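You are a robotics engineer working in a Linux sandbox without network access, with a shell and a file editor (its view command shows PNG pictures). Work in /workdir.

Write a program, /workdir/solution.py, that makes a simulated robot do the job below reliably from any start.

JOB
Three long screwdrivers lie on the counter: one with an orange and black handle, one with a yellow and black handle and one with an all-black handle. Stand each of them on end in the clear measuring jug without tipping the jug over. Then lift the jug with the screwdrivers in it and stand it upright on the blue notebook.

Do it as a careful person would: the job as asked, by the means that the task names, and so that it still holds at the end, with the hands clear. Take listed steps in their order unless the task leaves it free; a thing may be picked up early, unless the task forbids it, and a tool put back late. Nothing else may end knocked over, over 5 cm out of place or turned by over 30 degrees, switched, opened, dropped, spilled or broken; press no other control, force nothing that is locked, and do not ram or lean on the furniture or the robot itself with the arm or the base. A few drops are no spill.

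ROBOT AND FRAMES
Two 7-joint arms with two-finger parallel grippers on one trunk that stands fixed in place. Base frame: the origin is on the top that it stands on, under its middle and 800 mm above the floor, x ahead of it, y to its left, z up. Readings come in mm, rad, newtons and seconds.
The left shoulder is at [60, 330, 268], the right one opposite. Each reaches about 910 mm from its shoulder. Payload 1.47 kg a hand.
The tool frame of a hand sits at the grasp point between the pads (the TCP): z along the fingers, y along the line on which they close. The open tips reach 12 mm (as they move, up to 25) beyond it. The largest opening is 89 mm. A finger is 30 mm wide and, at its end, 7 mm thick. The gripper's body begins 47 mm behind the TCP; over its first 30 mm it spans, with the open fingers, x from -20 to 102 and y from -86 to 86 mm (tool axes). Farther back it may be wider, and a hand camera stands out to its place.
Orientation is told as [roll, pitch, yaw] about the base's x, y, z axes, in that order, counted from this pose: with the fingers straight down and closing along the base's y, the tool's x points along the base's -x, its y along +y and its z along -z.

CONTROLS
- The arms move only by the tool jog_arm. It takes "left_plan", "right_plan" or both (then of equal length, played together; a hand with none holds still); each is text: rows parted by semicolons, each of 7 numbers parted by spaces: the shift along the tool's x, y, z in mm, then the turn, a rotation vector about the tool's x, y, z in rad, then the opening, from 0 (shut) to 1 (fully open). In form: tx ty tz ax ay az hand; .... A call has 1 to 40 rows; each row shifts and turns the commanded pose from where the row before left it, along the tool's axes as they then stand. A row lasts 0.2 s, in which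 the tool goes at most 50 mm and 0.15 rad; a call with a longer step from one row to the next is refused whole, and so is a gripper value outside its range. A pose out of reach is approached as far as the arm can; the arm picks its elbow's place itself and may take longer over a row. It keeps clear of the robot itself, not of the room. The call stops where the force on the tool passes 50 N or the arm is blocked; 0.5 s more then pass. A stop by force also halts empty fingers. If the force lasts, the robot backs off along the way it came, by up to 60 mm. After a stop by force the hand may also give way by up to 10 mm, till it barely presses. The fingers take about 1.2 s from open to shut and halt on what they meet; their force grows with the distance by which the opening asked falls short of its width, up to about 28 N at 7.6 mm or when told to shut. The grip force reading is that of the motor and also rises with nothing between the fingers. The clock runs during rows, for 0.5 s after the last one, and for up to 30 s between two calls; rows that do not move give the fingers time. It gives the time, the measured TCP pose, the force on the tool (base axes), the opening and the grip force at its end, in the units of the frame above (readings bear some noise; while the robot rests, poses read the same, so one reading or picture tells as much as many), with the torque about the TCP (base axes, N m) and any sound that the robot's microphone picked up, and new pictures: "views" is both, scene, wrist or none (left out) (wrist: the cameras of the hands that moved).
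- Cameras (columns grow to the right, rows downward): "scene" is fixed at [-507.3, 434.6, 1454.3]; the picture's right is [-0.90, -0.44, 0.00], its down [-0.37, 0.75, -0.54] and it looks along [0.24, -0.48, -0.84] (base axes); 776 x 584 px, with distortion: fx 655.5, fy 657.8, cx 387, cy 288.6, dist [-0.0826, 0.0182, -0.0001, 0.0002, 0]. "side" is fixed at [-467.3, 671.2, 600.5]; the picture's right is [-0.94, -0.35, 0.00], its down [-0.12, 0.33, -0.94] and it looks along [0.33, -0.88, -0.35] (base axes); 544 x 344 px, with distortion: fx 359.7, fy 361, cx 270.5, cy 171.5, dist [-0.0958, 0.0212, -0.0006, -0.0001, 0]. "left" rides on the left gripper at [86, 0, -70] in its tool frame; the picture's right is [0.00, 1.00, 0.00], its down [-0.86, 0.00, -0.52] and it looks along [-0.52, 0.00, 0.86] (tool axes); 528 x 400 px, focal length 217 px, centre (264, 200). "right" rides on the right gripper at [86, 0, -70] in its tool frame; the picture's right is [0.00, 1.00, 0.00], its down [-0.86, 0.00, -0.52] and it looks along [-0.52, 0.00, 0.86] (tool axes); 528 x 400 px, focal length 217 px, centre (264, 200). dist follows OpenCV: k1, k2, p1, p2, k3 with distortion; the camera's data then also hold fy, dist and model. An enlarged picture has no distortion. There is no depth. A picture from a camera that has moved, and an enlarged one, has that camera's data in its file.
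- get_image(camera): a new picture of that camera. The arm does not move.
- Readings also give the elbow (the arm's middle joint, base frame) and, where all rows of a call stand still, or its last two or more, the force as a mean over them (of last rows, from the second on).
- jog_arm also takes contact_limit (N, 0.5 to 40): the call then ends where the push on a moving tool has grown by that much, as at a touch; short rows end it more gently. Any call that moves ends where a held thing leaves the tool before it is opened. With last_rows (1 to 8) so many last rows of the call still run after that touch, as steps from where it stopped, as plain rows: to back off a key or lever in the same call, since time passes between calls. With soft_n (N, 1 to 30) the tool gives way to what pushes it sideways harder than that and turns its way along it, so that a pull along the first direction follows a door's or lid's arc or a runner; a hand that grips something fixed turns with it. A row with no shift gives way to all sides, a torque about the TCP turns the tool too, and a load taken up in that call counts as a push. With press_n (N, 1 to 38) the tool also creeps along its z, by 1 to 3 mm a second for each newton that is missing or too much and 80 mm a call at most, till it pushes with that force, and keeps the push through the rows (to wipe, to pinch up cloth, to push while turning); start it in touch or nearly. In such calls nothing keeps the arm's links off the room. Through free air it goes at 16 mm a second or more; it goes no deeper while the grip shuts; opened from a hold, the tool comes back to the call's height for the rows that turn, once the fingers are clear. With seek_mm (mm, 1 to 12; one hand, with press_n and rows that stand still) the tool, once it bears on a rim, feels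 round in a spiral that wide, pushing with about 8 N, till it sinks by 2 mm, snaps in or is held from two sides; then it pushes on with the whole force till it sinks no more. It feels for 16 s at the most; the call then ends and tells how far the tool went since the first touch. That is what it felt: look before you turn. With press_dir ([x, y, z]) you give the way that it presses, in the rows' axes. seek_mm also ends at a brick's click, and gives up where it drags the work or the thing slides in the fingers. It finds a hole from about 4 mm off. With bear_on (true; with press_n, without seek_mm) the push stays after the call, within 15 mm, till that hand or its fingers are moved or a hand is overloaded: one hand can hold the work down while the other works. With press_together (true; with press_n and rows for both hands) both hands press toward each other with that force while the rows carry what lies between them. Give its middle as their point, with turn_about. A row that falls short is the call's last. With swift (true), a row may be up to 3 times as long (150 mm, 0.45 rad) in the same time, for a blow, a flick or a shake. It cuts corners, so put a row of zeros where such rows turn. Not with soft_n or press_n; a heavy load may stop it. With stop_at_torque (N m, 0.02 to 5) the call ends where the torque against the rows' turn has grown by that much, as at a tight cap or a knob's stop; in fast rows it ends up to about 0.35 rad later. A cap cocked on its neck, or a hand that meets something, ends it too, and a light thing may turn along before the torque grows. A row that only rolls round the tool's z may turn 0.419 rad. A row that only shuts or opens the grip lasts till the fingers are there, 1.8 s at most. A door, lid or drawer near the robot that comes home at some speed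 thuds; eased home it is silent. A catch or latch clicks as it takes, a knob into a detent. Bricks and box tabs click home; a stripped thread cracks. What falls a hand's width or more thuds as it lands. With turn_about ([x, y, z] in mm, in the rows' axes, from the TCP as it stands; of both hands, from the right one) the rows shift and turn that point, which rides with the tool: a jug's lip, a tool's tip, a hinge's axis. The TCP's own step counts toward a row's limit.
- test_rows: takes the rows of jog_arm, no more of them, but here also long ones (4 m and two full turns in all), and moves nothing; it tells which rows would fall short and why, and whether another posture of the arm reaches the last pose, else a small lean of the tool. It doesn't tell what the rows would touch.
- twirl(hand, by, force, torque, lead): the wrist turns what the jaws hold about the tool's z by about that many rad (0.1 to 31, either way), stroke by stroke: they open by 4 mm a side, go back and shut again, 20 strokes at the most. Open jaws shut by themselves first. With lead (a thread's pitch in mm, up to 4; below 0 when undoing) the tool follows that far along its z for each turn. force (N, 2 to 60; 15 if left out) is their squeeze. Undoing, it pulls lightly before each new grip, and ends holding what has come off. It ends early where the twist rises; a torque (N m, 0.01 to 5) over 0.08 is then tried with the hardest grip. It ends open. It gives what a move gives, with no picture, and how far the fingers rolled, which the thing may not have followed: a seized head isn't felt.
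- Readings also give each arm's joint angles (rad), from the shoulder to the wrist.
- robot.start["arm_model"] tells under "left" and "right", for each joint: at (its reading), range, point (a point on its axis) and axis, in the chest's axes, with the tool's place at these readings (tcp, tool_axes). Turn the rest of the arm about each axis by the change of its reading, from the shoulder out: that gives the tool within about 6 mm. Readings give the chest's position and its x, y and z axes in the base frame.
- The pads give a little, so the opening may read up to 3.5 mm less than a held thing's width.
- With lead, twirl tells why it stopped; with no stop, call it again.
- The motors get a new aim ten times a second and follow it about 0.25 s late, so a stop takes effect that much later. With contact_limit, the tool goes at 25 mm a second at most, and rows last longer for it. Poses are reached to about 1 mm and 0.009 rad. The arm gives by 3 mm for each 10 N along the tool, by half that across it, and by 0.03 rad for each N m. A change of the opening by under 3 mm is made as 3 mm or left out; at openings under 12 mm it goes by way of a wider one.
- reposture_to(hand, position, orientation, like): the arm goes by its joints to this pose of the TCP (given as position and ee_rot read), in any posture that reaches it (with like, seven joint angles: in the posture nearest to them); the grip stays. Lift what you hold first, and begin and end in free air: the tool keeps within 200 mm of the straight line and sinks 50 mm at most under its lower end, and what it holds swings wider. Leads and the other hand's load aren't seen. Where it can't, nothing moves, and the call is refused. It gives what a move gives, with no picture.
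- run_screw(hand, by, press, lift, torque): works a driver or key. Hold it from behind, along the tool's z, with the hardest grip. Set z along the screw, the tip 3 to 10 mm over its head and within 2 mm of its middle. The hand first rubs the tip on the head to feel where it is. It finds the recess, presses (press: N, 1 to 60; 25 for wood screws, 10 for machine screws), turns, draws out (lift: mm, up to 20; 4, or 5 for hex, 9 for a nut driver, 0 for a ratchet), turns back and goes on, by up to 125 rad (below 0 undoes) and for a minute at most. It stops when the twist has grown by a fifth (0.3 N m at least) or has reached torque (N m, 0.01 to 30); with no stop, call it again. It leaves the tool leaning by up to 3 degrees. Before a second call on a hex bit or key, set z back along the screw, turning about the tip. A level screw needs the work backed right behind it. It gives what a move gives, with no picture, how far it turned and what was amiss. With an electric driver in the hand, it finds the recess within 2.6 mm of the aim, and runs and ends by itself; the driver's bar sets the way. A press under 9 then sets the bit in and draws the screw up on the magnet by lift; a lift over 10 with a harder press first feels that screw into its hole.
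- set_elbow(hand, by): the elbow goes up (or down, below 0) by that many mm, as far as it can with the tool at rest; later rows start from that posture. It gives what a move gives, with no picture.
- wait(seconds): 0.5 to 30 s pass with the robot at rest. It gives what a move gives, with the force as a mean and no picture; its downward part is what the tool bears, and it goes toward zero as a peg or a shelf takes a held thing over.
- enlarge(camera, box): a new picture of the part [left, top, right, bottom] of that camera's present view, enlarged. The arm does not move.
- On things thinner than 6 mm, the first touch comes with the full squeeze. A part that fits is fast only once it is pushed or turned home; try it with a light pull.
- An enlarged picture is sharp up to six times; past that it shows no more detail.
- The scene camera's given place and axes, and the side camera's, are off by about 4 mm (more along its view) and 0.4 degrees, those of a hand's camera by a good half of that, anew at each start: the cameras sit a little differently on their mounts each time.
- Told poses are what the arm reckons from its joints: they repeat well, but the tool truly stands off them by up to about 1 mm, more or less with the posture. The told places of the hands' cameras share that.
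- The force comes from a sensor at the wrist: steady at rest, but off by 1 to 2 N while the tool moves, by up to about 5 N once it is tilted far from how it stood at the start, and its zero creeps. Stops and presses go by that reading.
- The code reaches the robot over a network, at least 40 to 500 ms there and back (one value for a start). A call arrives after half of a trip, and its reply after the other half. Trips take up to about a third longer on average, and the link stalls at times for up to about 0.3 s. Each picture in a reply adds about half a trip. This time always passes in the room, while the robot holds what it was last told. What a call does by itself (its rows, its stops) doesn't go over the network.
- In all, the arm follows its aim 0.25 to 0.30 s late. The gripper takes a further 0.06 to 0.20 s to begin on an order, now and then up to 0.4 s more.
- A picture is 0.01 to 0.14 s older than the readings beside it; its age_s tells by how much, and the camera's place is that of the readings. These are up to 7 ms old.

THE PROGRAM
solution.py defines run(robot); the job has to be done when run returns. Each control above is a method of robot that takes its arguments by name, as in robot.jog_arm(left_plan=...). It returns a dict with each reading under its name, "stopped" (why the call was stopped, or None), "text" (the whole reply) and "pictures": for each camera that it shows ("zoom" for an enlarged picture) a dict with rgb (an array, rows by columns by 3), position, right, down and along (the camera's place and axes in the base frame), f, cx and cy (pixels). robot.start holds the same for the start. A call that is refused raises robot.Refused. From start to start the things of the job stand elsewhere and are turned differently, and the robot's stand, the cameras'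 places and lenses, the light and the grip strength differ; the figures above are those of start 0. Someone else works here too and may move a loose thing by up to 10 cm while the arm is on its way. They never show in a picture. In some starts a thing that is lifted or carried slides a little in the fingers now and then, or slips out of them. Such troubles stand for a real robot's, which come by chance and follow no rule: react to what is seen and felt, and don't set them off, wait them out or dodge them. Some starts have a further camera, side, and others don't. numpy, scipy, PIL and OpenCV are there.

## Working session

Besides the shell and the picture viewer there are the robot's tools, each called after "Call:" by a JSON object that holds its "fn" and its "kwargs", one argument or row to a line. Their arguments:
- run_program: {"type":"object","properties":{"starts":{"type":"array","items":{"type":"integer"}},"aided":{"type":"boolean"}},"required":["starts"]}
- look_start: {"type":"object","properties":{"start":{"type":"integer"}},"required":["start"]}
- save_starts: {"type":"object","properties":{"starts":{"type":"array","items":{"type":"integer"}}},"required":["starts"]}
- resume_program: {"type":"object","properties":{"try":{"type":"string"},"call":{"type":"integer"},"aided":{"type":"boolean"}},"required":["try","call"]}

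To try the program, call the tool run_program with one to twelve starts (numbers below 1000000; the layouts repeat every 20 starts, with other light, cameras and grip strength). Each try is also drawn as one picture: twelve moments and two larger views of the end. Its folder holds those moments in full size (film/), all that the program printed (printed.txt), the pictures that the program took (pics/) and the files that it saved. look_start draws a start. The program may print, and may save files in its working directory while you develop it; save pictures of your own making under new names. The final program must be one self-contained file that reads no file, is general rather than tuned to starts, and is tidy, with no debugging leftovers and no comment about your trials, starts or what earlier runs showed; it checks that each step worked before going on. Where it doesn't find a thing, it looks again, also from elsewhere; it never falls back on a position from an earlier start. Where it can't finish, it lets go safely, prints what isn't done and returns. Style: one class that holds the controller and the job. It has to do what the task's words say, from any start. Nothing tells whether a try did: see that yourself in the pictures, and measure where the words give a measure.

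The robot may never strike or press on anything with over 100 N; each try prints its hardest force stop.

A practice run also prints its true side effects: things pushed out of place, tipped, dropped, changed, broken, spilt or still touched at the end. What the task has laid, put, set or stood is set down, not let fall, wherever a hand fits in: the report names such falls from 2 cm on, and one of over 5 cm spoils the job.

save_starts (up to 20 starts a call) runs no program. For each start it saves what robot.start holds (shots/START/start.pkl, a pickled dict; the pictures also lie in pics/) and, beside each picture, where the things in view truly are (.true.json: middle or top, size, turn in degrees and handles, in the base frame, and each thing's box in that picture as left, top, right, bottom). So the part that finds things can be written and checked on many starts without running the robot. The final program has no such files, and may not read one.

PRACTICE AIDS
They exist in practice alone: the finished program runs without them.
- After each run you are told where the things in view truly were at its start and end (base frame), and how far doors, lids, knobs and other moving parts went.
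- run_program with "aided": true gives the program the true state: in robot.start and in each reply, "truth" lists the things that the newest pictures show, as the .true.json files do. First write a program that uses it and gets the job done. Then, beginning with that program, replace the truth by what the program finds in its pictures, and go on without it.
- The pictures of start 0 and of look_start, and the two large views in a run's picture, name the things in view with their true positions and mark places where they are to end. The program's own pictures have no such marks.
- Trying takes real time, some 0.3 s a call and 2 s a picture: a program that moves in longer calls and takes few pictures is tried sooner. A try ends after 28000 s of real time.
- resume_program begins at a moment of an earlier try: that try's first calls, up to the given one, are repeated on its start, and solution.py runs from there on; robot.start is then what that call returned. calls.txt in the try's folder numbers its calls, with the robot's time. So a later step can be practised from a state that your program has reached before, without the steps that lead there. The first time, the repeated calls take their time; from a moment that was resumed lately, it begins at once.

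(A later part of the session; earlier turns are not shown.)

```bash
cd /workdir && cat src/2_motion.py
```

```text
    # ------------------------------------------------------------------ readings and kinematics

    def call(self, control, **arguments):
        reply = getattr(self.robot, control)(**arguments)
        self.readings.update(reply)
        return reply

    def joints(self, hand):
        return np.array(self.readings[hand + "_joint angles"], float)

    def gap(self, hand):
        return self.readings[hand + "_finger_gap"]

    def pose(self, hand):
        pose = np.eye(4)
        pose[:3, :3] = Rotation.from_euler("xyz", self.readings[hand + "_ee_rot"]).as_matrix() @ TOOL_AT_REST
        pose[:3, 3] = self.readings[hand + "_position"]
        return pose

    def borne_weight(self, hand):
        return -self.call("wait", seconds=0.6)[hand + "_wrist_force"][2]

    def read_arm(self, hand):
        """The arm's joint screws, limits and link spheres, all in the base frame at the model's readings."""
        model = self.robot.start["arm_model"][hand]
        axes, points = unit(model["axis"]), np.array(model["point"]) + self.robot.start["chest position"]
        twists = np.zeros((7, 4, 4))
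        twists[:, :3, :3] = np.cross(np.eye(3), axes[:, None])
        twists[:, :3, 3] = np.cross(points, axes)
        tool = make_pose(np.add(model["tcp"], self.robot.start["chest position"]), model["tool_axes"][2],
                         model["tool_axes"][0])
        limits = np.array(model["range"]) + [0.1, -0.1]
        limits[3, 0] = 0.6
        arm = {"axes": axes, "points": points, "twists": twists, "tool": tool, "at": np.array(model["at"]),
               "limits": limits, "shoulder": points[0]}
        upright = self.link_frames(arm, np.zeros(7))
        arm["links"] = [placed(np.linalg.inv(upright[link]),
                               capsule_spheres(capsules) * [1, np.sign(axes[0, 2]), 1, 1] + [*points[0], 0])
                        for link, capsules in LINK_CAPSULES.items()]
        arm["first"] = np.cumsum([0] + [len(spheres) for spheres in arm["links"]])
        return arm

    @staticmethod
    def link_frames(arm, joints):
        """How each of the seven links has moved, and as an eighth frame the tool's pose."""
        turn = (joints - arm["at"])[..., None, None]
        steps = np.eye(4) + np.sin(turn) * arm["twists"] + (1 - np.cos(turn)) * (arm["twists"] @ arm["twists"])
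        frames = [np.broadcast_to(np.eye(4), joints.shape[:-1] + (4, 4))]
        for joint in range(7):
            frames.append(frames[-1] @ steps[..., joint, :, :])
        frames[7] = frames[7] @ arm["tool"]
        return np.stack(frames, -3)

    def tool_pose(self, hand, joints):
        return self.link_frames(self.arms[hand], joints)[..., 7, :, :]

    def jacobian(self, hand, joints):
        """The tool's poses and Jacobians, with shifts counted in units of 300 mm."""
        arm = self.arms[hand]
        frames = self.link_frames(arm, joints)
        axes = (frames[:, :7, :3, :3] @ arm["axes"][..., None])[..., 0]
        points = (frames[:, :7, :3, :3] @ arm["points"][..., None])[..., 0] + frames[:, :7, :3, 3]
        shifts = np.cross(axes, frames[:, 7:, :3, 3] - points) / 300
        return frames[:, 7], np.concatenate([shifts, axes], -1).swapaxes(1, 2)

    def solve(self, hand, goals, seeds, rounds):
        """Joint angles near the seeds that reach the goal poses, and which of them do."""
        low, high = self.arms[hand]["limits"].T
        joints, errors = np.array(seeds), np.ones(len(seeds))
        active = np.arange(len(seeds))
        for _ in range(rounds):
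            poses, jacobians = self.jacobian(hand, joints[active])
            turns = Rotation.from_matrix(goals[active, :3, :3] @ poses[:, :3, :3].swapaxes(1, 2)).as_rotvec()
            error = np.concatenate([(goals[active, :3, 3] - poses[:, :3, 3]) / 300, turns], -1)
            errors[active] = np.linalg.norm(error, axis=1)
            going = errors[active] > 1e-3
            active, error, jacobians = active[going], error[going], jacobians[going]
            if not len(active):
                break
            damping = (1e-3 + 0.03 * errors[active, None, None]) * np.eye(6)
            step = jacobians.swapaxes(1, 2) @ np.linalg.solve(jacobians @ jacobians.swapaxes(1, 2) + damping,
                                                              error[..., None])
            joints[active] = np.clip(joints[active] + np.clip(step[..., 0], -0.5, 0.5), low, high)
        return joints, errors < 4e-3

    # ------------------------------------------------------------------ shapes and clearances

    @staticmethod
    def hand_spheres(gap):
        """The hand in the tool's frame; the fingers come first."""
        half, reach = gap / 2, 25 - 13 * (min(gap, FULL_GAP) / FULL_GAP) ** 2.7
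        finger = [(x, half + 3.5, reach - 4, 4) for x in (-11.5, 0, 11.5)]
        finger += [(x, half + 6, reach - back, 7) for x in (-8.5, 8.5) for back in (15, 30)]
        finger += [(x, half + 10, reach - 46, 10) for x in (-6, 6)]
        knuckle = [(0, half + 25, reach - 61, 12), (0, 42 + 0.39 * gap, reach - 69 - 0.14 * gap, 12)]
        parts = [np.array(part) * [1, side, 1, 1] for part in (finger, knuckle) for side in (-1, 1)]
        return np.vstack(parts + [HAND_BODY])

    @staticmethod
    def driver_spheres(name, driver):
        size = DRIVERS[name]
        handle, shaft = np.linspace(15, 96, HANDLE_SPHERES), np.linspace(112, size["length"] - size["end"], 14)
        radii = np.r_[np.interp(handle, *HANDLE_PROFILE) + 0.5, np.full(14, size["shaft"] + 1)]
        radii[-3:] = size["end"] + 1
        return np.c_[driver[0] + np.r_[handle, shaft][:, None] * driver[1], radii]

    @staticmethod
    def jug_pose(jug):
        return make_pose([jug[0], jug[1], jug[3]], UP, heading(jug[2]))

    def jug_spheres(self):
        """The jug and what stands in it, as a load."""
        rings = [np.c_[heading(np.arange(12) * np.pi / 6) * (radius - 15) + height * UP, np.full(12, 17.0)]
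                 for radius, height in ((FOOT_RADIUS, 17), (54, 70), (RIM_RADIUS, 130))]
        body = placed(self.jug_pose(self.jug), np.vstack(rings + [capsule_spheres(JUG_CAPSULES)]))
        return np.vstack([body] + [self.driver_spheres(*item) for item in self.standing.items()])

    def arm_spheres(self, hand, joints, tool_spheres):
        arm = self.arms[hand]
        frames = self.link_frames(arm, joints)
        return np.concatenate([placed(frames[..., link, :, :], spheres)
                               for link, spheres in enumerate(arm["links"] + [tool_spheres])], -2)

    def present_spheres(self, hand):
        return self.arm_spheres(hand, self.joints(hand), self.hand_spheres(self.gap(hand)))

    def room_gaps(self, hand, spheres, without=(), low=False):
        """Each sphere's clearance from all but this arm. With low, the counter's top is left out."""
        other = HANDS[hand == "left"]
        solids = [capsule_spheres(MAST_CAPSULES), self.present_spheres(other)]
        solids += [self.driver_spheres(name, driver) for name, driver in self.lying.items() if name not in without]
        centres, radii = spheres[..., :3], spheres[..., 3]
        distance = np.full(radii.shape, 1e3)
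        if self.jug is not None and "jug" not in without:
            solids += [placed(self.jug_pose(self.jug), capsule_spheres(JUG_CAPSULES))]
            solids += [self.driver_spheres(*item) for item in self.standing.items()]
            height = centres[..., 2] - self.jug[3]
            level = np.clip(height, 0, JUG_HEIGHT)
            wall = FOOT_RADIUS + (RIM_RADIUS - FOOT_RADIUS) * level / JUG_HEIGHT
            distance = np.hypot(np.linalg.norm(centres[..., :2] - self.jug[:2], axis=-1) - wall, height - level) - 1.5
        for normal, offset in self.walls:
            distance = np.minimum(distance, offset - centres @ normal)
        if not low:
            distance = np.minimum(distance, centres[..., 2] - FLAT_CLUTTER / 2)
        index = np.moveaxis((centres + [MAP_HALF, MAP_HALF, 0]) / CELL, -1, 0)
        distance = np.minimum(distance, ndimage.map_coordinates(self.clutter_distance, index, order=1, cval=1e3))
        solids, flat = np.vstack(solids), centres.reshape(-1, 3)
        near = (np.abs(solids[:, :3] - np.clip(solids[:, :3], flat.min(0), flat.max(0))) < 150).all(1)
        return np.minimum(distance - radii, sphere_gaps(spheres, solids[near]))

    def tool_clearance(self, hand, poses, tool_spheres, without=(), low=False):
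        """The clearance of the hand and its load. With low, the fingers and the load may near the counter."""
        spheres = placed(poses, tool_spheres)
        gaps = self.room_gaps(hand, spheres, without, low).min(-1)
        if low:
            body = spheres[..., FINGER_SPHERES:len(self.hand_spheres(0)), :]
            gaps = np.minimum(gaps, (body[..., 2] - body[..., 3]).min(-1) - FLAT_CLUTTER / 2)
        return gaps

    def arm_clearance(self, hand, joints, tool_spheres):
        """The links' clearance from the room, and the clearance of the whole arm from itself."""
        first = self.arms[hand]["first"]
        spheres = self.arm_spheres(hand, joints, tool_spheres)
        room = self.room_gaps(hand, spheres[..., first[2]:first[7], :]).min(-1) - ARM_MARGIN
        own = [sphere_gaps(spheres[..., first[outer]:, :], spheres[..., first[low]:first[high], :]).min(-1)
               for outer, low, high in ((4, 0, 2), (5, 2, 3), (6, 3, 4), (7, 4, 6))]
        return room, np.min(own, 0) - SELF_MARGIN

    def tool_spheres(self, hand):
        return np.vstack([self.hand_spheres(self.gap(hand)), self.load[hand]])

    # ------------------------------------------------------------------ planning

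    def follow(self, hand, legs, starts, tool_spheres):
        """The cost of following each leg (a run of poses) from a posture; infinite where the arm cannot."""
        low, high = self.arms[hand]["limits"].T
        costs, joints = np.zeros(len(legs)), np.array(starts)
        alive = np.arange(len(legs))
        for step in range(legs.shape[1]):
            solved, reached = self.solve(hand, legs[alive, step], joints[alive], 12)
            reached &= np.abs(solved - joints[alive]).max(1) < 0.7
            costs[alive[~reached]] = np.inf
            alive, solved = alive[reached], solved[reached]
            if not len(alive):
                break
            room, own = self.arm_clearance(hand, solved, tool_spheres)
            slack = np.minimum(solved - low, high - solved).min(1)
            agility = np.linalg.svd(self.jacobian(hand, solved)[1], compute_uv=False)[:, -1]
            cost = 2 * ramp(room, 50, 0) ** 2 + ramp(own, 20, 0) + 2 * ramp(slack, 0.25, 0) + 2 * ramp(agility, 0.2, 0.05)
            costs[alive] = np.maximum(costs[alive], np.where(np.minimum(room, own) > 0, cost, np.inf))
            joints[alive] = solved
            alive = alive[np.isfinite(costs[alive])]
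            if not len(alive):
                break
        return costs

    def postures(self, hand, legs, tool_spheres, tries=14, travel=0.35):
        """For each leg the best posture to begin it in, with its cost including the way there."""
        arm, present = self.arms[hand], self.joints(hand)
        goals = np.repeat(legs, tries, 0)
        seeds = self.random.uniform([-3, -1.2, -3, 1.2, -2, 0.3, -3], [3, 1.2, 3, 2.8, 2, 2.2, 3], (len(goals), 7))
        outward = bearing(goals[:, 0, :3, 3] - arm["shoulder"]) * np.sign(arm["axes"][0, 2])
        seeds[:, 2] = (outward - seeds[:, 0] + np.pi) % (2 * np.pi) - np.pi
        seeds[::tries] = present
        seeds[1::tries, :6] = present[:6]
        joints, reached = self.solve(hand, goals[:, 0], np.clip(seeds, *arm["limits"].T), 35)
        costs = np.full(len(goals), np.inf)
        if reached.any():
            costs[reached] = self.follow(hand, goals[reached], joints[reached], tool_spheres)
        elbow = placed(self.link_frames(arm, joints)[:, 3], np.c_[arm["points"][3:4], [0]])[:, 0, 2]
        costs += travel * np.linalg.norm((joints - present) * JOINT_LEVERS, axis=1) / 400 + ramp(elbow, 480, 250)
        best = costs.reshape(-1, tries).argmin(1) + np.arange(len(legs)) * tries
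        return joints[best], costs[best]

    def ranked(self, hand, legs, costs, tool_spheres, count=40, travel=0.35):
        """The reachable ones among the cheapest legs, best first, as (cost, index, posture)."""
        order = np.argsort(costs)[:4 * count]
        order = order[np.isfinite(costs[order])]
        for batch in np.split(order, np.arange(count, len(order), count)):
            if len(batch):
                joints, extra = self.postures(hand, legs[batch], tool_spheres, travel=travel)
                found = [item for item in zip(costs[batch] + extra, batch, joints) if np.isfinite(item[0])]
                if found:
                    return sorted(found, key=lambda item: item[0])
        return []

    @staticmethod
    def between(start, end):
        return np.linspace(start, end, int(np.linalg.norm((end - start) * JOINT_LEVERS) / 20) + 2)

    def route(self, hand, goal):
        """Postures that lead clear of everything to the goal (two random trees that meet), or None."""
        start, spheres = self.joints(hand), self.tool_spheres(hand)

        def margins(joints):
            poses = self.tool_pose(hand, joints)
            room, own = self.arm_clearance(hand, joints, spheres)
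            return np.stack([self.tool_clearance(hand, poses, spheres), room, own], -1)

        ends = np.array([start, goal])
        wanted = np.array([TRAVEL_MARGIN, 10.0, 0.0])
        shortfall = np.maximum(wanted + 3 - margins(ends), 0)

        def clear_part(a, b):
            joints = self.between(a, b)
            nearness = ramp(np.linalg.norm((joints[:, None] - ends) * JOINT_LEVERS, axis=-1), 350, 100)
            blocked = (margins(joints) < wanted - (nearness[..., None] * shortfall).max(1)).any(1)
            return joints[:blocked.argmax()] if blocked.any() else joints

        def is_clear(a, b):
            return len(clear_part(a, b)) == len(self.between(a, b))

        def grow(tree, target):
            nearest = min(tree, key=lambda path: np.linalg.norm((path[-1] - target) * JOINT_LEVERS))
            part = clear_part(nearest[-1], target)
            arrived = len(part) > 0 and np.allclose(part[-1], target)
            if arrived or len(part) > 5:
                tree.append(nearest + [part[-1 if arrived else -3]])
                return tree[-1], arrived
            return None, False

        if is_clear(start, goal):
            return [goal]
        trees, paths = ([[start]], [[goal]]), []
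        for attempt in range(400):
            sample = start + (goal - start) * self.random.random() + self.random.normal(0, 0.25 + attempt / 150, 7)
            grown, _ = grow(trees[attempt % 2], np.clip(sample, *self.arms[hand]["limits"].T))
            if grown:
                met, arrived = grow(trees[1 - attempt % 2], grown[-1])
                if arrived:
                    paths.append(met + grown[-2::-1] if attempt % 2 else grown + met[-2::-1])
            if len(paths) >= 4 or (paths and attempt > 100):
                break
        if not paths:
            return None
        path = min(paths, key=lambda path: np.linalg.norm(np.diff(path, axis=0) * JOINT_LEVERS, axis=1).sum())
        path = [point for a, b in zip(path, path[1:]) for point in np.linspace(a, b, 4)[1:]]
        corners = [start]
        while path:
            skip = next((k for k in range(len(path) - 1, 0, -1) if is_clear(corners[-1], path[k])), 0)
            corners.append(path[skip])
            path = path[skip + 1:]
        return corners[1:]

    # ------------------------------------------------------------------ moving

    def stride(self, hand, corner):
        """The farthest posture towards a corner to which the tool's way is nearly straight."""
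        start = self.joints(hand)
        for share in (1.0, 0.5, 0.33, 0.25, 0.15):
            end = start + share * (corner - start)
            way = self.tool_pose(hand, np.linspace(start, end, 9))[:, :3, 3]
            bow = np.linalg.norm(way - np.linspace(way[0], way[-1], 9), axis=1).max()
            if bow < 100 and way[:, 2].min() > min(way[0, 2], way[-1, 2]) - 30 and np.abs(end - start).max() < 2.2:
                break
        return end, share == 1.0

    def travel(self, hand, goal):
        """Go by the joints to a posture. Returns False if there is no way there."""
        for _ in range(4):
            corners = self.route(hand, goal)
            if corners is None:
                return False
            while corners:
                target, at_corner = self.stride(hand, corners[0])
                pose = self.tool_pose(hand, target)
                try:
                    reply = self.call("reposture_to", hand=hand, position=pose[:3, 3].tolist(), like=target.tolist(),
                                      orientation=Rotation.from_matrix(pose[:3, :3] @ TOOL_AT_REST).as_euler("xyz").tolist())
                except self.robot.Refused:
                    return False
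                if reply["stopped"]:
                    raise RuntimeError(reply["stopped"])
                corners = corners[at_corner:]
                if corners and np.abs(self.joints(hand) - target).max() > 0.25:
                    break
            if not corners:
                return True
        return False

    def travel_to_best(self, hand, options):
        """Go to the first of the ranked options that there is a way to, and return its index."""
        for _, index, posture in options[:6]:
            if self.travel(hand, posture):
                return index
        raise NoWay(f"the {hand} arm finds no way")

    def glide(self, hand, poses, step=25.0, touch=None):
        """Move the tool along straight lines through the poses. Returns why it stopped early, or None."""
        rows, present = [], self.pose(hand)
        for pose in poses:
            shift = pose[:3, 3] - present[:3, 3]
            turn = Rotation.from_matrix(present[:3, :3].T @ pose[:3, :3]).as_rotvec()
            count = int(max(np.linalg.norm(shift), np.linalg.norm(turn) * 250) / step) + 1
            for row in range(count):
                axes = present[:3, :3] @ Rotation.from_rotvec(turn * row / count).as_matrix()
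                rows.append([*(shift @ axes / count), *(turn / count), self.opening[hand] / FULL_GAP])
            present = pose
        return self.play(hand, rows, **({"contact_limit": touch} if touch else {}))

    def play(self, hand, rows, **options):
        for first in range(0, len(rows), 40):
            plan = "; ".join(" ".join(f"{value:.4f}" for value in row) for row in rows[first:first + 40])
            stopped = self.call("jog_arm", **{hand + "_plan": plan}, **options)["stopped"]
            if stopped:
                return stopped
        return None

    def set_opening(self, hand, gap):
        if gap != self.opening[hand]:
            self.opening[hand] = gap
            self.play(hand, [[0, 0, 0, 0, 0, 0, gap / FULL_GAP]])
```

```bash
cd /workdir && cat src/3_vision.py
```

```text
    # ------------------------------------------------------------------ pictures

    @staticmethod
    def project(view, points):
        local = (points - view["position"]) @ np.array([view["right"], view["down"], view["along"]]).T
        plane = local[..., :2] / np.maximum(local[..., 2:], 1e-3)
        square = np.minimum((plane ** 2).sum(-1, keepdims=True), 2.0)
        k1, k2 = view.get("dist", (0, 0))[:2]
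        focal = [view["f"], view.get("fy", view["f"])]
        return plane * (1 + k1 * square + k2 * square ** 2) * focal + [view["cx"], view["cy"]]

    def sample(self, view, layer, points):
        """A layer's values where the points appear; zero outside the picture."""
        pixels = np.clip(self.project(view, points) - 0.5, -9, 9999).astype(np.float32)
        values = cv2.remap(view[layer], pixels.reshape(-1, pixels.shape[-2], 2), None, cv2.INTER_LINEAR)
        return values.reshape(pixels.shape[:-1])

    def unhidden(self, picture):
        """Which pixels the robot itself does not cover."""
        rows, columns = picture["rgb"].shape[:2]
        plane = (np.dstack(np.meshgrid(np.arange(2, columns, 4), np.arange(2, rows, 4)))
                 - [picture["cx"], picture["cy"]]) / picture["f"]
        plane /= 1 + picture.get("dist", (0,))[0] * (plane ** 2).sum(-1, keepdims=True)
        rays = unit(picture["along"] + plane @ np.array([picture["right"], picture["down"]]))
        spheres = np.vstack([capsule_spheres(MAST_CAPSULES)] + [self.present_spheres(hand) for hand in HANDS])
        offsets = spheres[:, :3] - picture["position"]
        distances = np.linalg.norm(offsets, axis=1)
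        sines = (spheres[:, 3] + 3.5 + 0.005 * distances) / distances
        covered = (rays @ unit(offsets[sines < 1]).T > np.sqrt(1 - sines[sines < 1] ** 2)).any(-1)
        return cv2.resize(1 - covered.astype(np.float32), (columns, rows))

    def study(self, picture):
        """The picture with one layer for each colour that matters, and one in which steel and edges shine."""
        logs = np.log(cv2.GaussianBlur(picture["rgb"].astype(np.float32), (0, 0), 0.6) + 4)
        warmth, gold, light = logs[..., 0] - logs[..., 1], logs[..., 1] - logs[..., 2], logs.mean(-1)
        seen = self.unhidden(picture)
        counter = (warmth > 0.3) & (gold < 0.3) & (seen > 0.5)
        cast, level = (np.median(gold[counter]), np.median(light[counter])) if counter.sum() > 500 else (0.1, 4.2)
        warmth, gold, light = warmth - 0.6 * (cast - 0.05), gold - cast, light - level
        vivid, hue = ramp(light, -0.3, 0.1) * ramp(gold, 0.1, 0.22), warmth - 0.4 * gold
        red, blue = (warmth > 0.21) & (gold < 0.17), ramp(gold, -0.18, -0.3) * ramp(warmth, 0.0, -0.12)
        layers = {
            "seen": 1.0,
            "bare": ndimage.grey_opening(np.maximum(red, blue), 9),
            "orange": vivid * ramp(hue, 0.02, 0.12),
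            "yellow": vivid * ramp(hue, 0.08, -0.02) * ramp(warmth, -0.15, -0.05),
            "black": ramp(np.abs(warmth) + 0.3 * np.maximum(light, 0), 0.27, 0.13) * ramp(np.abs(gold), 0.35, 0.2),
            "blue": blue,
        }
        return {**picture, **{name: (layer * seen).astype(np.float32) for name, layer in layers.items()},
                "shine": (light - 0.7 * np.hypot(warmth, gold)).astype(np.float32)}

    def snap(self, camera):
        return self.study(self.call("get_image", camera=camera)["pictures"][camera])

    def close_up(self, camera, view, point, radius):
        """An enlargement of what a camera's present view shows within a radius of a point."""
        size = np.array(view["rgb"].shape[1::-1])
        half = np.minimum(size / size[1] * radius * view["f"] / np.linalg.norm(point - view["position"]), size / 2)
        middle = np.clip(self.project(view, point), half, size - half)
        box = np.r_[middle - half, middle + half].astype(int).tolist()
        return self.study(self.call("enlarge", camera=camera, box=box)["pictures"]["zoom"])

    # ------------------------------------------------------------------ finding things

    def driver_match(self, view, name, butts, axes):
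        """How well a picture shows the screwdriver in each of these poses, from 0 to 1."""
        size = DRIVERS[name]
        sight = unit(view["position"] - butts - 50 * axes)
        across = unit(np.cross(axes, sight))
        frames = np.stack([axes, across, np.cross(across, axes), np.cross(sight, across)], -2)

        def read(layer, points):
            """The points' columns: along the axis, across it, towards the camera, and along the axis as pictured."""
            return self.sample(view, layer, butts[:, None] + np.array(points) @ frames)

        def skin(stations):
            stations, turns = lattice(stations, (-0.85, 0, 0.85)).T
            radii = np.interp(stations, *HANDLE_PROFILE)
            return np.c_[stations, radii * np.sin(turns), radii * np.cos(turns), 0 * turns]

        def beside(stations, side):
            return [(station, side * (np.interp(station, *HANDLE_PROFILE) + 5), 0, 0) for station in stations]

        parts = [read(name, skin((5, 12))), read("black", skin((24, 35, 46))), read("black", skin((56, 67, 77))),
                 read(name, skin((88, 94, 101))), 1 - read(name, [(14, 0, 0, -21), (95, -11, 0, 17), (95, 11, 0, 17)])]
        parts += [1 - np.c_[read("black", beside((25, 42, 58, 75), side)), read(name, beside((10, 95), side))]
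                  for side in (-1, 1)]
        handle = np.prod([0.08 + 0.92 * part.mean(1) for part in parts], 0) ** 0.5
        line = np.linspace([120, 0, 0, 0], [size["length"] - 25, 0, 0, 0], 8)
        aside = np.array([0, size["shaft"] + 4, 0, 0])
        ridge = read("shine", line) - np.maximum(read("shine", line + aside), read("shine", line - aside))
        return handle * (0.6 + 0.4 * (read("seen", line) * ramp(ridge, 0.0, 0.4)).mean(1))

    def seeds(self, view, layer, height, near, radius):
        """Points at a height above the counter, around a place, where a picture shows a colour."""
        points = self.cells + height * UP
        points = points[(self.sample(view, layer, points) > 0.5) & self.counter]
        return points[np.linalg.norm(points[:, :2] - near[:2], axis=1) < radius, :2]

    @staticmethod
    def best_fit(match, guesses, steps, count=5):
        """Refine the most promising of many guesses, and return the best match and its parameters."""
        if not len(guesses):
            return 0.0, np.zeros(len(steps))
        scores = np.concatenate([match(guesses[first:first + 5000]) for first in range(0, len(guesses), 5000)])
        fits = []
        for _ in range(count):
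            guess = guesses[scores.argmax()]
            fits.append(refine(match, guess, steps))
            scores[(np.abs(guesses - guess) < 4 * np.array(steps)).all(1)] = -np.inf
        return max(fits, key=lambda fit: fit[0])

    def find_lying(self, view, name, near=UP, radius=np.inf):
        """The best match for a screwdriver that lies on the counter, and its pose."""
        def poses(rows):
            axes = heading(rows[..., 2])
            return rows * [1, 1, 0] + LYING_HEIGHT * UP - 50 * axes, axes

        grips = self.seeds(view, "black", LYING_HEIGHT, near, radius)
        guesses = np.array([(*grip, turn) for grip in grips for turn in np.arange(24) * np.pi / 12])
        score, row = self.best_fit(lambda rows: self.driver_match(view, name, *poses(rows)), guesses, (4, 4, 0.07))
        return score, poses(row)

    def find_standing(self, view, name):
        """The best match for a screwdriver that stands on its tip in the jug, and its pose."""
        length, middle = DRIVERS[name]["length"], self.jug_pose(self.jug)[:3, 3] + JUG_FLOOR * UP

        def poses(rows):
            tips = middle + np.insert(rows[..., :2], 2, 0, -1)
            axes = unit(tips - middle - np.insert(rows[..., 2:], 2, JUG_HEIGHT - JUG_FLOOR, -1))
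            return tips - length * axes, axes

        def match(rows):
            outside = ramp(np.linalg.norm(rows[:, :2], axis=1), FOOT_RADIUS - 4, FOOT_RADIUS + 20)
            off_rim = ramp(np.abs(np.linalg.norm(rows[:, 2:], axis=1) - 45), 6, 90)
            return self.driver_match(view, name, *poses(rows)) - outside - off_rim

        tips = [tip for tip in lattice(*[np.arange(-45, 46, 15)] * 2) if np.hypot(*tip) < FOOT_RADIUS]
        guesses = np.array([(*tip, *rest[:2]) for tip in tips for rest in 45 * heading(np.arange(36) * np.pi / 18)])
        score, row = self.best_fit(match, guesses, (6, 6, 3, 3))
        return score, poses(row)

    def find_notebook(self, view):
        """The best match for the notebook, and its middle and turn."""
        ticks = np.linspace(-1, 1, 7)
        border = np.array([point for point in lattice(ticks, ticks) if np.abs(point).max() == 1])
        inside, outside = border * (NOTEBOOK_HALF - 5), border * (NOTEBOOK_HALF + 7)

        def match(rows):
            axes = np.stack([heading(rows[:, 2]), heading(rows[:, 2] + np.pi / 2)], 1)
            middles = rows[:, None] * [1, 1, 0] + NOTEBOOK_TOP * UP
            inner, core, outer = (self.sample(view, "blue", middles + ring @ axes).mean(1)
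                                  for ring in (inside, inside / 2, outside))
            return 0.6 * inner + 0.4 * core - outer

        middles = self.seeds(view, "blue", NOTEBOOK_TOP, UP, np.inf)[::2]
        guesses = np.array([(*middle, turn) for middle in middles for turn in np.arange(12) * np.pi / 12])
        return self.best_fit(match, guesses, (6, 6, 0.1), 3)

    def thin_lines(self, view, points):
        """Thin bright lines on a level grid of points: their strength, turned by twice the angle of their normal."""
        shine = cv2.GaussianBlur(self.sample(view, "shine", points), (0, 0), 0.9)
        xx, yy, xy = (cv2.Sobel(shine, -1, *order) / 4 for order in ((0, 2), (2, 0), (1, 1)))
        turn = (yy - xx) - 2j * xy
        strength = np.minimum(np.abs(turn), -(xx + yy))
        return turn / (np.abs(turn) + 1e-9) * ramp(strength, 0.004, 0.03) * self.sample(view, "seen", points)

    def find_jug(self, view, near, radius, foot, step):
        """The best match for the jug's rim and foot around a place, and the jug's pose."""
        ticks = np.arange(-radius - 110, radius + 110, step)
        grid = np.dstack([*np.meshgrid(ticks + near[0], ticks + near[1], indexing="ij"), np.full((len(ticks),) * 2, foot)])
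        span = np.arange(-int(65 / step), int(65 / step) + 1) * step
        offsets = span[:, None] + 1j * span
        rim, base = (self.thin_lines(view, grid + height * UP) for height in (JUG_HEIGHT, JUG_FLOOR))
        votes = 0.0
        for lines, size, weight in ((rim, RIM_RADIUS, 0.75), (base, FOOT_RADIUS - 1.5, 0.25)):
            ring = np.exp(-0.5 * ((np.abs(offsets) - size) / (0.5 * step)) ** 2)
            votes += weight * signal.fftconvolve(lines, ring * np.exp(-2j * np.angle(offsets)), "same").real / ring.sum()
        cells = np.clip(np.round((grid[..., :2] + MAP_HALF) / CELL).astype(int), 0, len(self.counter) - 1)
        votes *= self.counter[cells[..., 0], cells[..., 1]]
        peak = np.unravel_index(votes.argmax(), votes.shape)

        def along(points):
            """The line strength along curves on the rim's level, given as complex offsets from the peak."""
            found = ndimage.map_coordinates(rim, [peak[0] + points.real / step, peak[1] + points.imag / step], order=1)
            return (-found * np.exp(-2j * np.angle(np.gradient(points, axis=-1)))).real.mean(-1)

        angles, turns = np.linspace(-0.45, 0.45, 19), np.exp(1j * np.radians(np.arange(0, 360, 3)))[:, None]
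        spout = -(RIM_RADIUS + 11.8 * np.exp(-(angles / 0.3) ** 2)) * np.exp(1j * angles)
        plain = -RIM_RADIUS * np.exp(0.5j * angles)
        shape = np.maximum.reduce([along(turns * spout * scale) for scale in (0.98, 1, 1.02)]) - along(turns * plain)
        return votes.max(), np.array([*grid[peak][:2], np.angle(turns[shape.argmax(), 0]), foot])

    # ------------------------------------------------------------------ the map

    def carve(self, view):
        """Lower the height map to wherever this picture sees past to the counter or the notebook."""
        for height in np.arange(0, MAP_TOP, CELL):
            bare = self.sample(view, "bare", self.cells + height * UP) > 0.5
            self.heights[bare] = np.minimum(self.heights[bare], height)
        patches, _ = ndimage.label(ndimage.grey_closing(ndimage.grey_opening(self.heights, 3), 6) == 0)
        bare = self.cells[patches == 1 + np.bincount(patches[patches > 0] - 1, minlength=1).argmax(), :2]
        if len(bare):
            self.extent = np.percentile(bare, [0.2, 99.8], axis=0)
            self.counter = ((self.cells[..., :2] >= self.extent[0]) & (self.cells[..., :2] <= self.extent[1])).all(-1)

    def update_map(self):
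        """Set the walls, and turn the height map, less all that has a shape of its own, into a distance field."""
        low, high = self.extent
        facing = np.sign(low[0] + high[0])
        end = np.sign((self.focus if self.notebook is None else self.notebook)[1] - (low[1] + high[1]) / 2)
        self.walls = [(np.array([facing, 0, 0]), max(facing * self.extent[:, 0]) - CELL / 2),
                      (np.array([0, end, 0]), max(end * self.extent[:, 1]) + END_WALL_GAP)]
        known = [np.array([(0, 0, 0, 100)] + [(*arm["shoulder"], 100) for arm in self.arms.values()])]
        known += [self.driver_spheres(*item) + [0, 0, 0, 14] for item in self.lying.items()]
        if self.jug is not None:
            known += [self.jug_spheres() + [0, 0, 0, 8], np.array([(*self.jug[:2], 0, RIM_RADIUS)])]
        heights = self.heights * self.counter
        heights[sphere_gaps(np.insert(self.cells, 3, 0, -1), np.vstack(known) * [1, 1, 0, 1]) < 0] = 0
        heights = ndimage.grey_opening(heights, 3)
        heights[heights <= FLAT_CLUTTER] = 0
        free = np.arange(0, MAP_TOP + 110, CELL) >= heights[..., None]
        self.clutter_distance = (ndimage.distance_transform_edt(free) - 0.7) * CELL
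```

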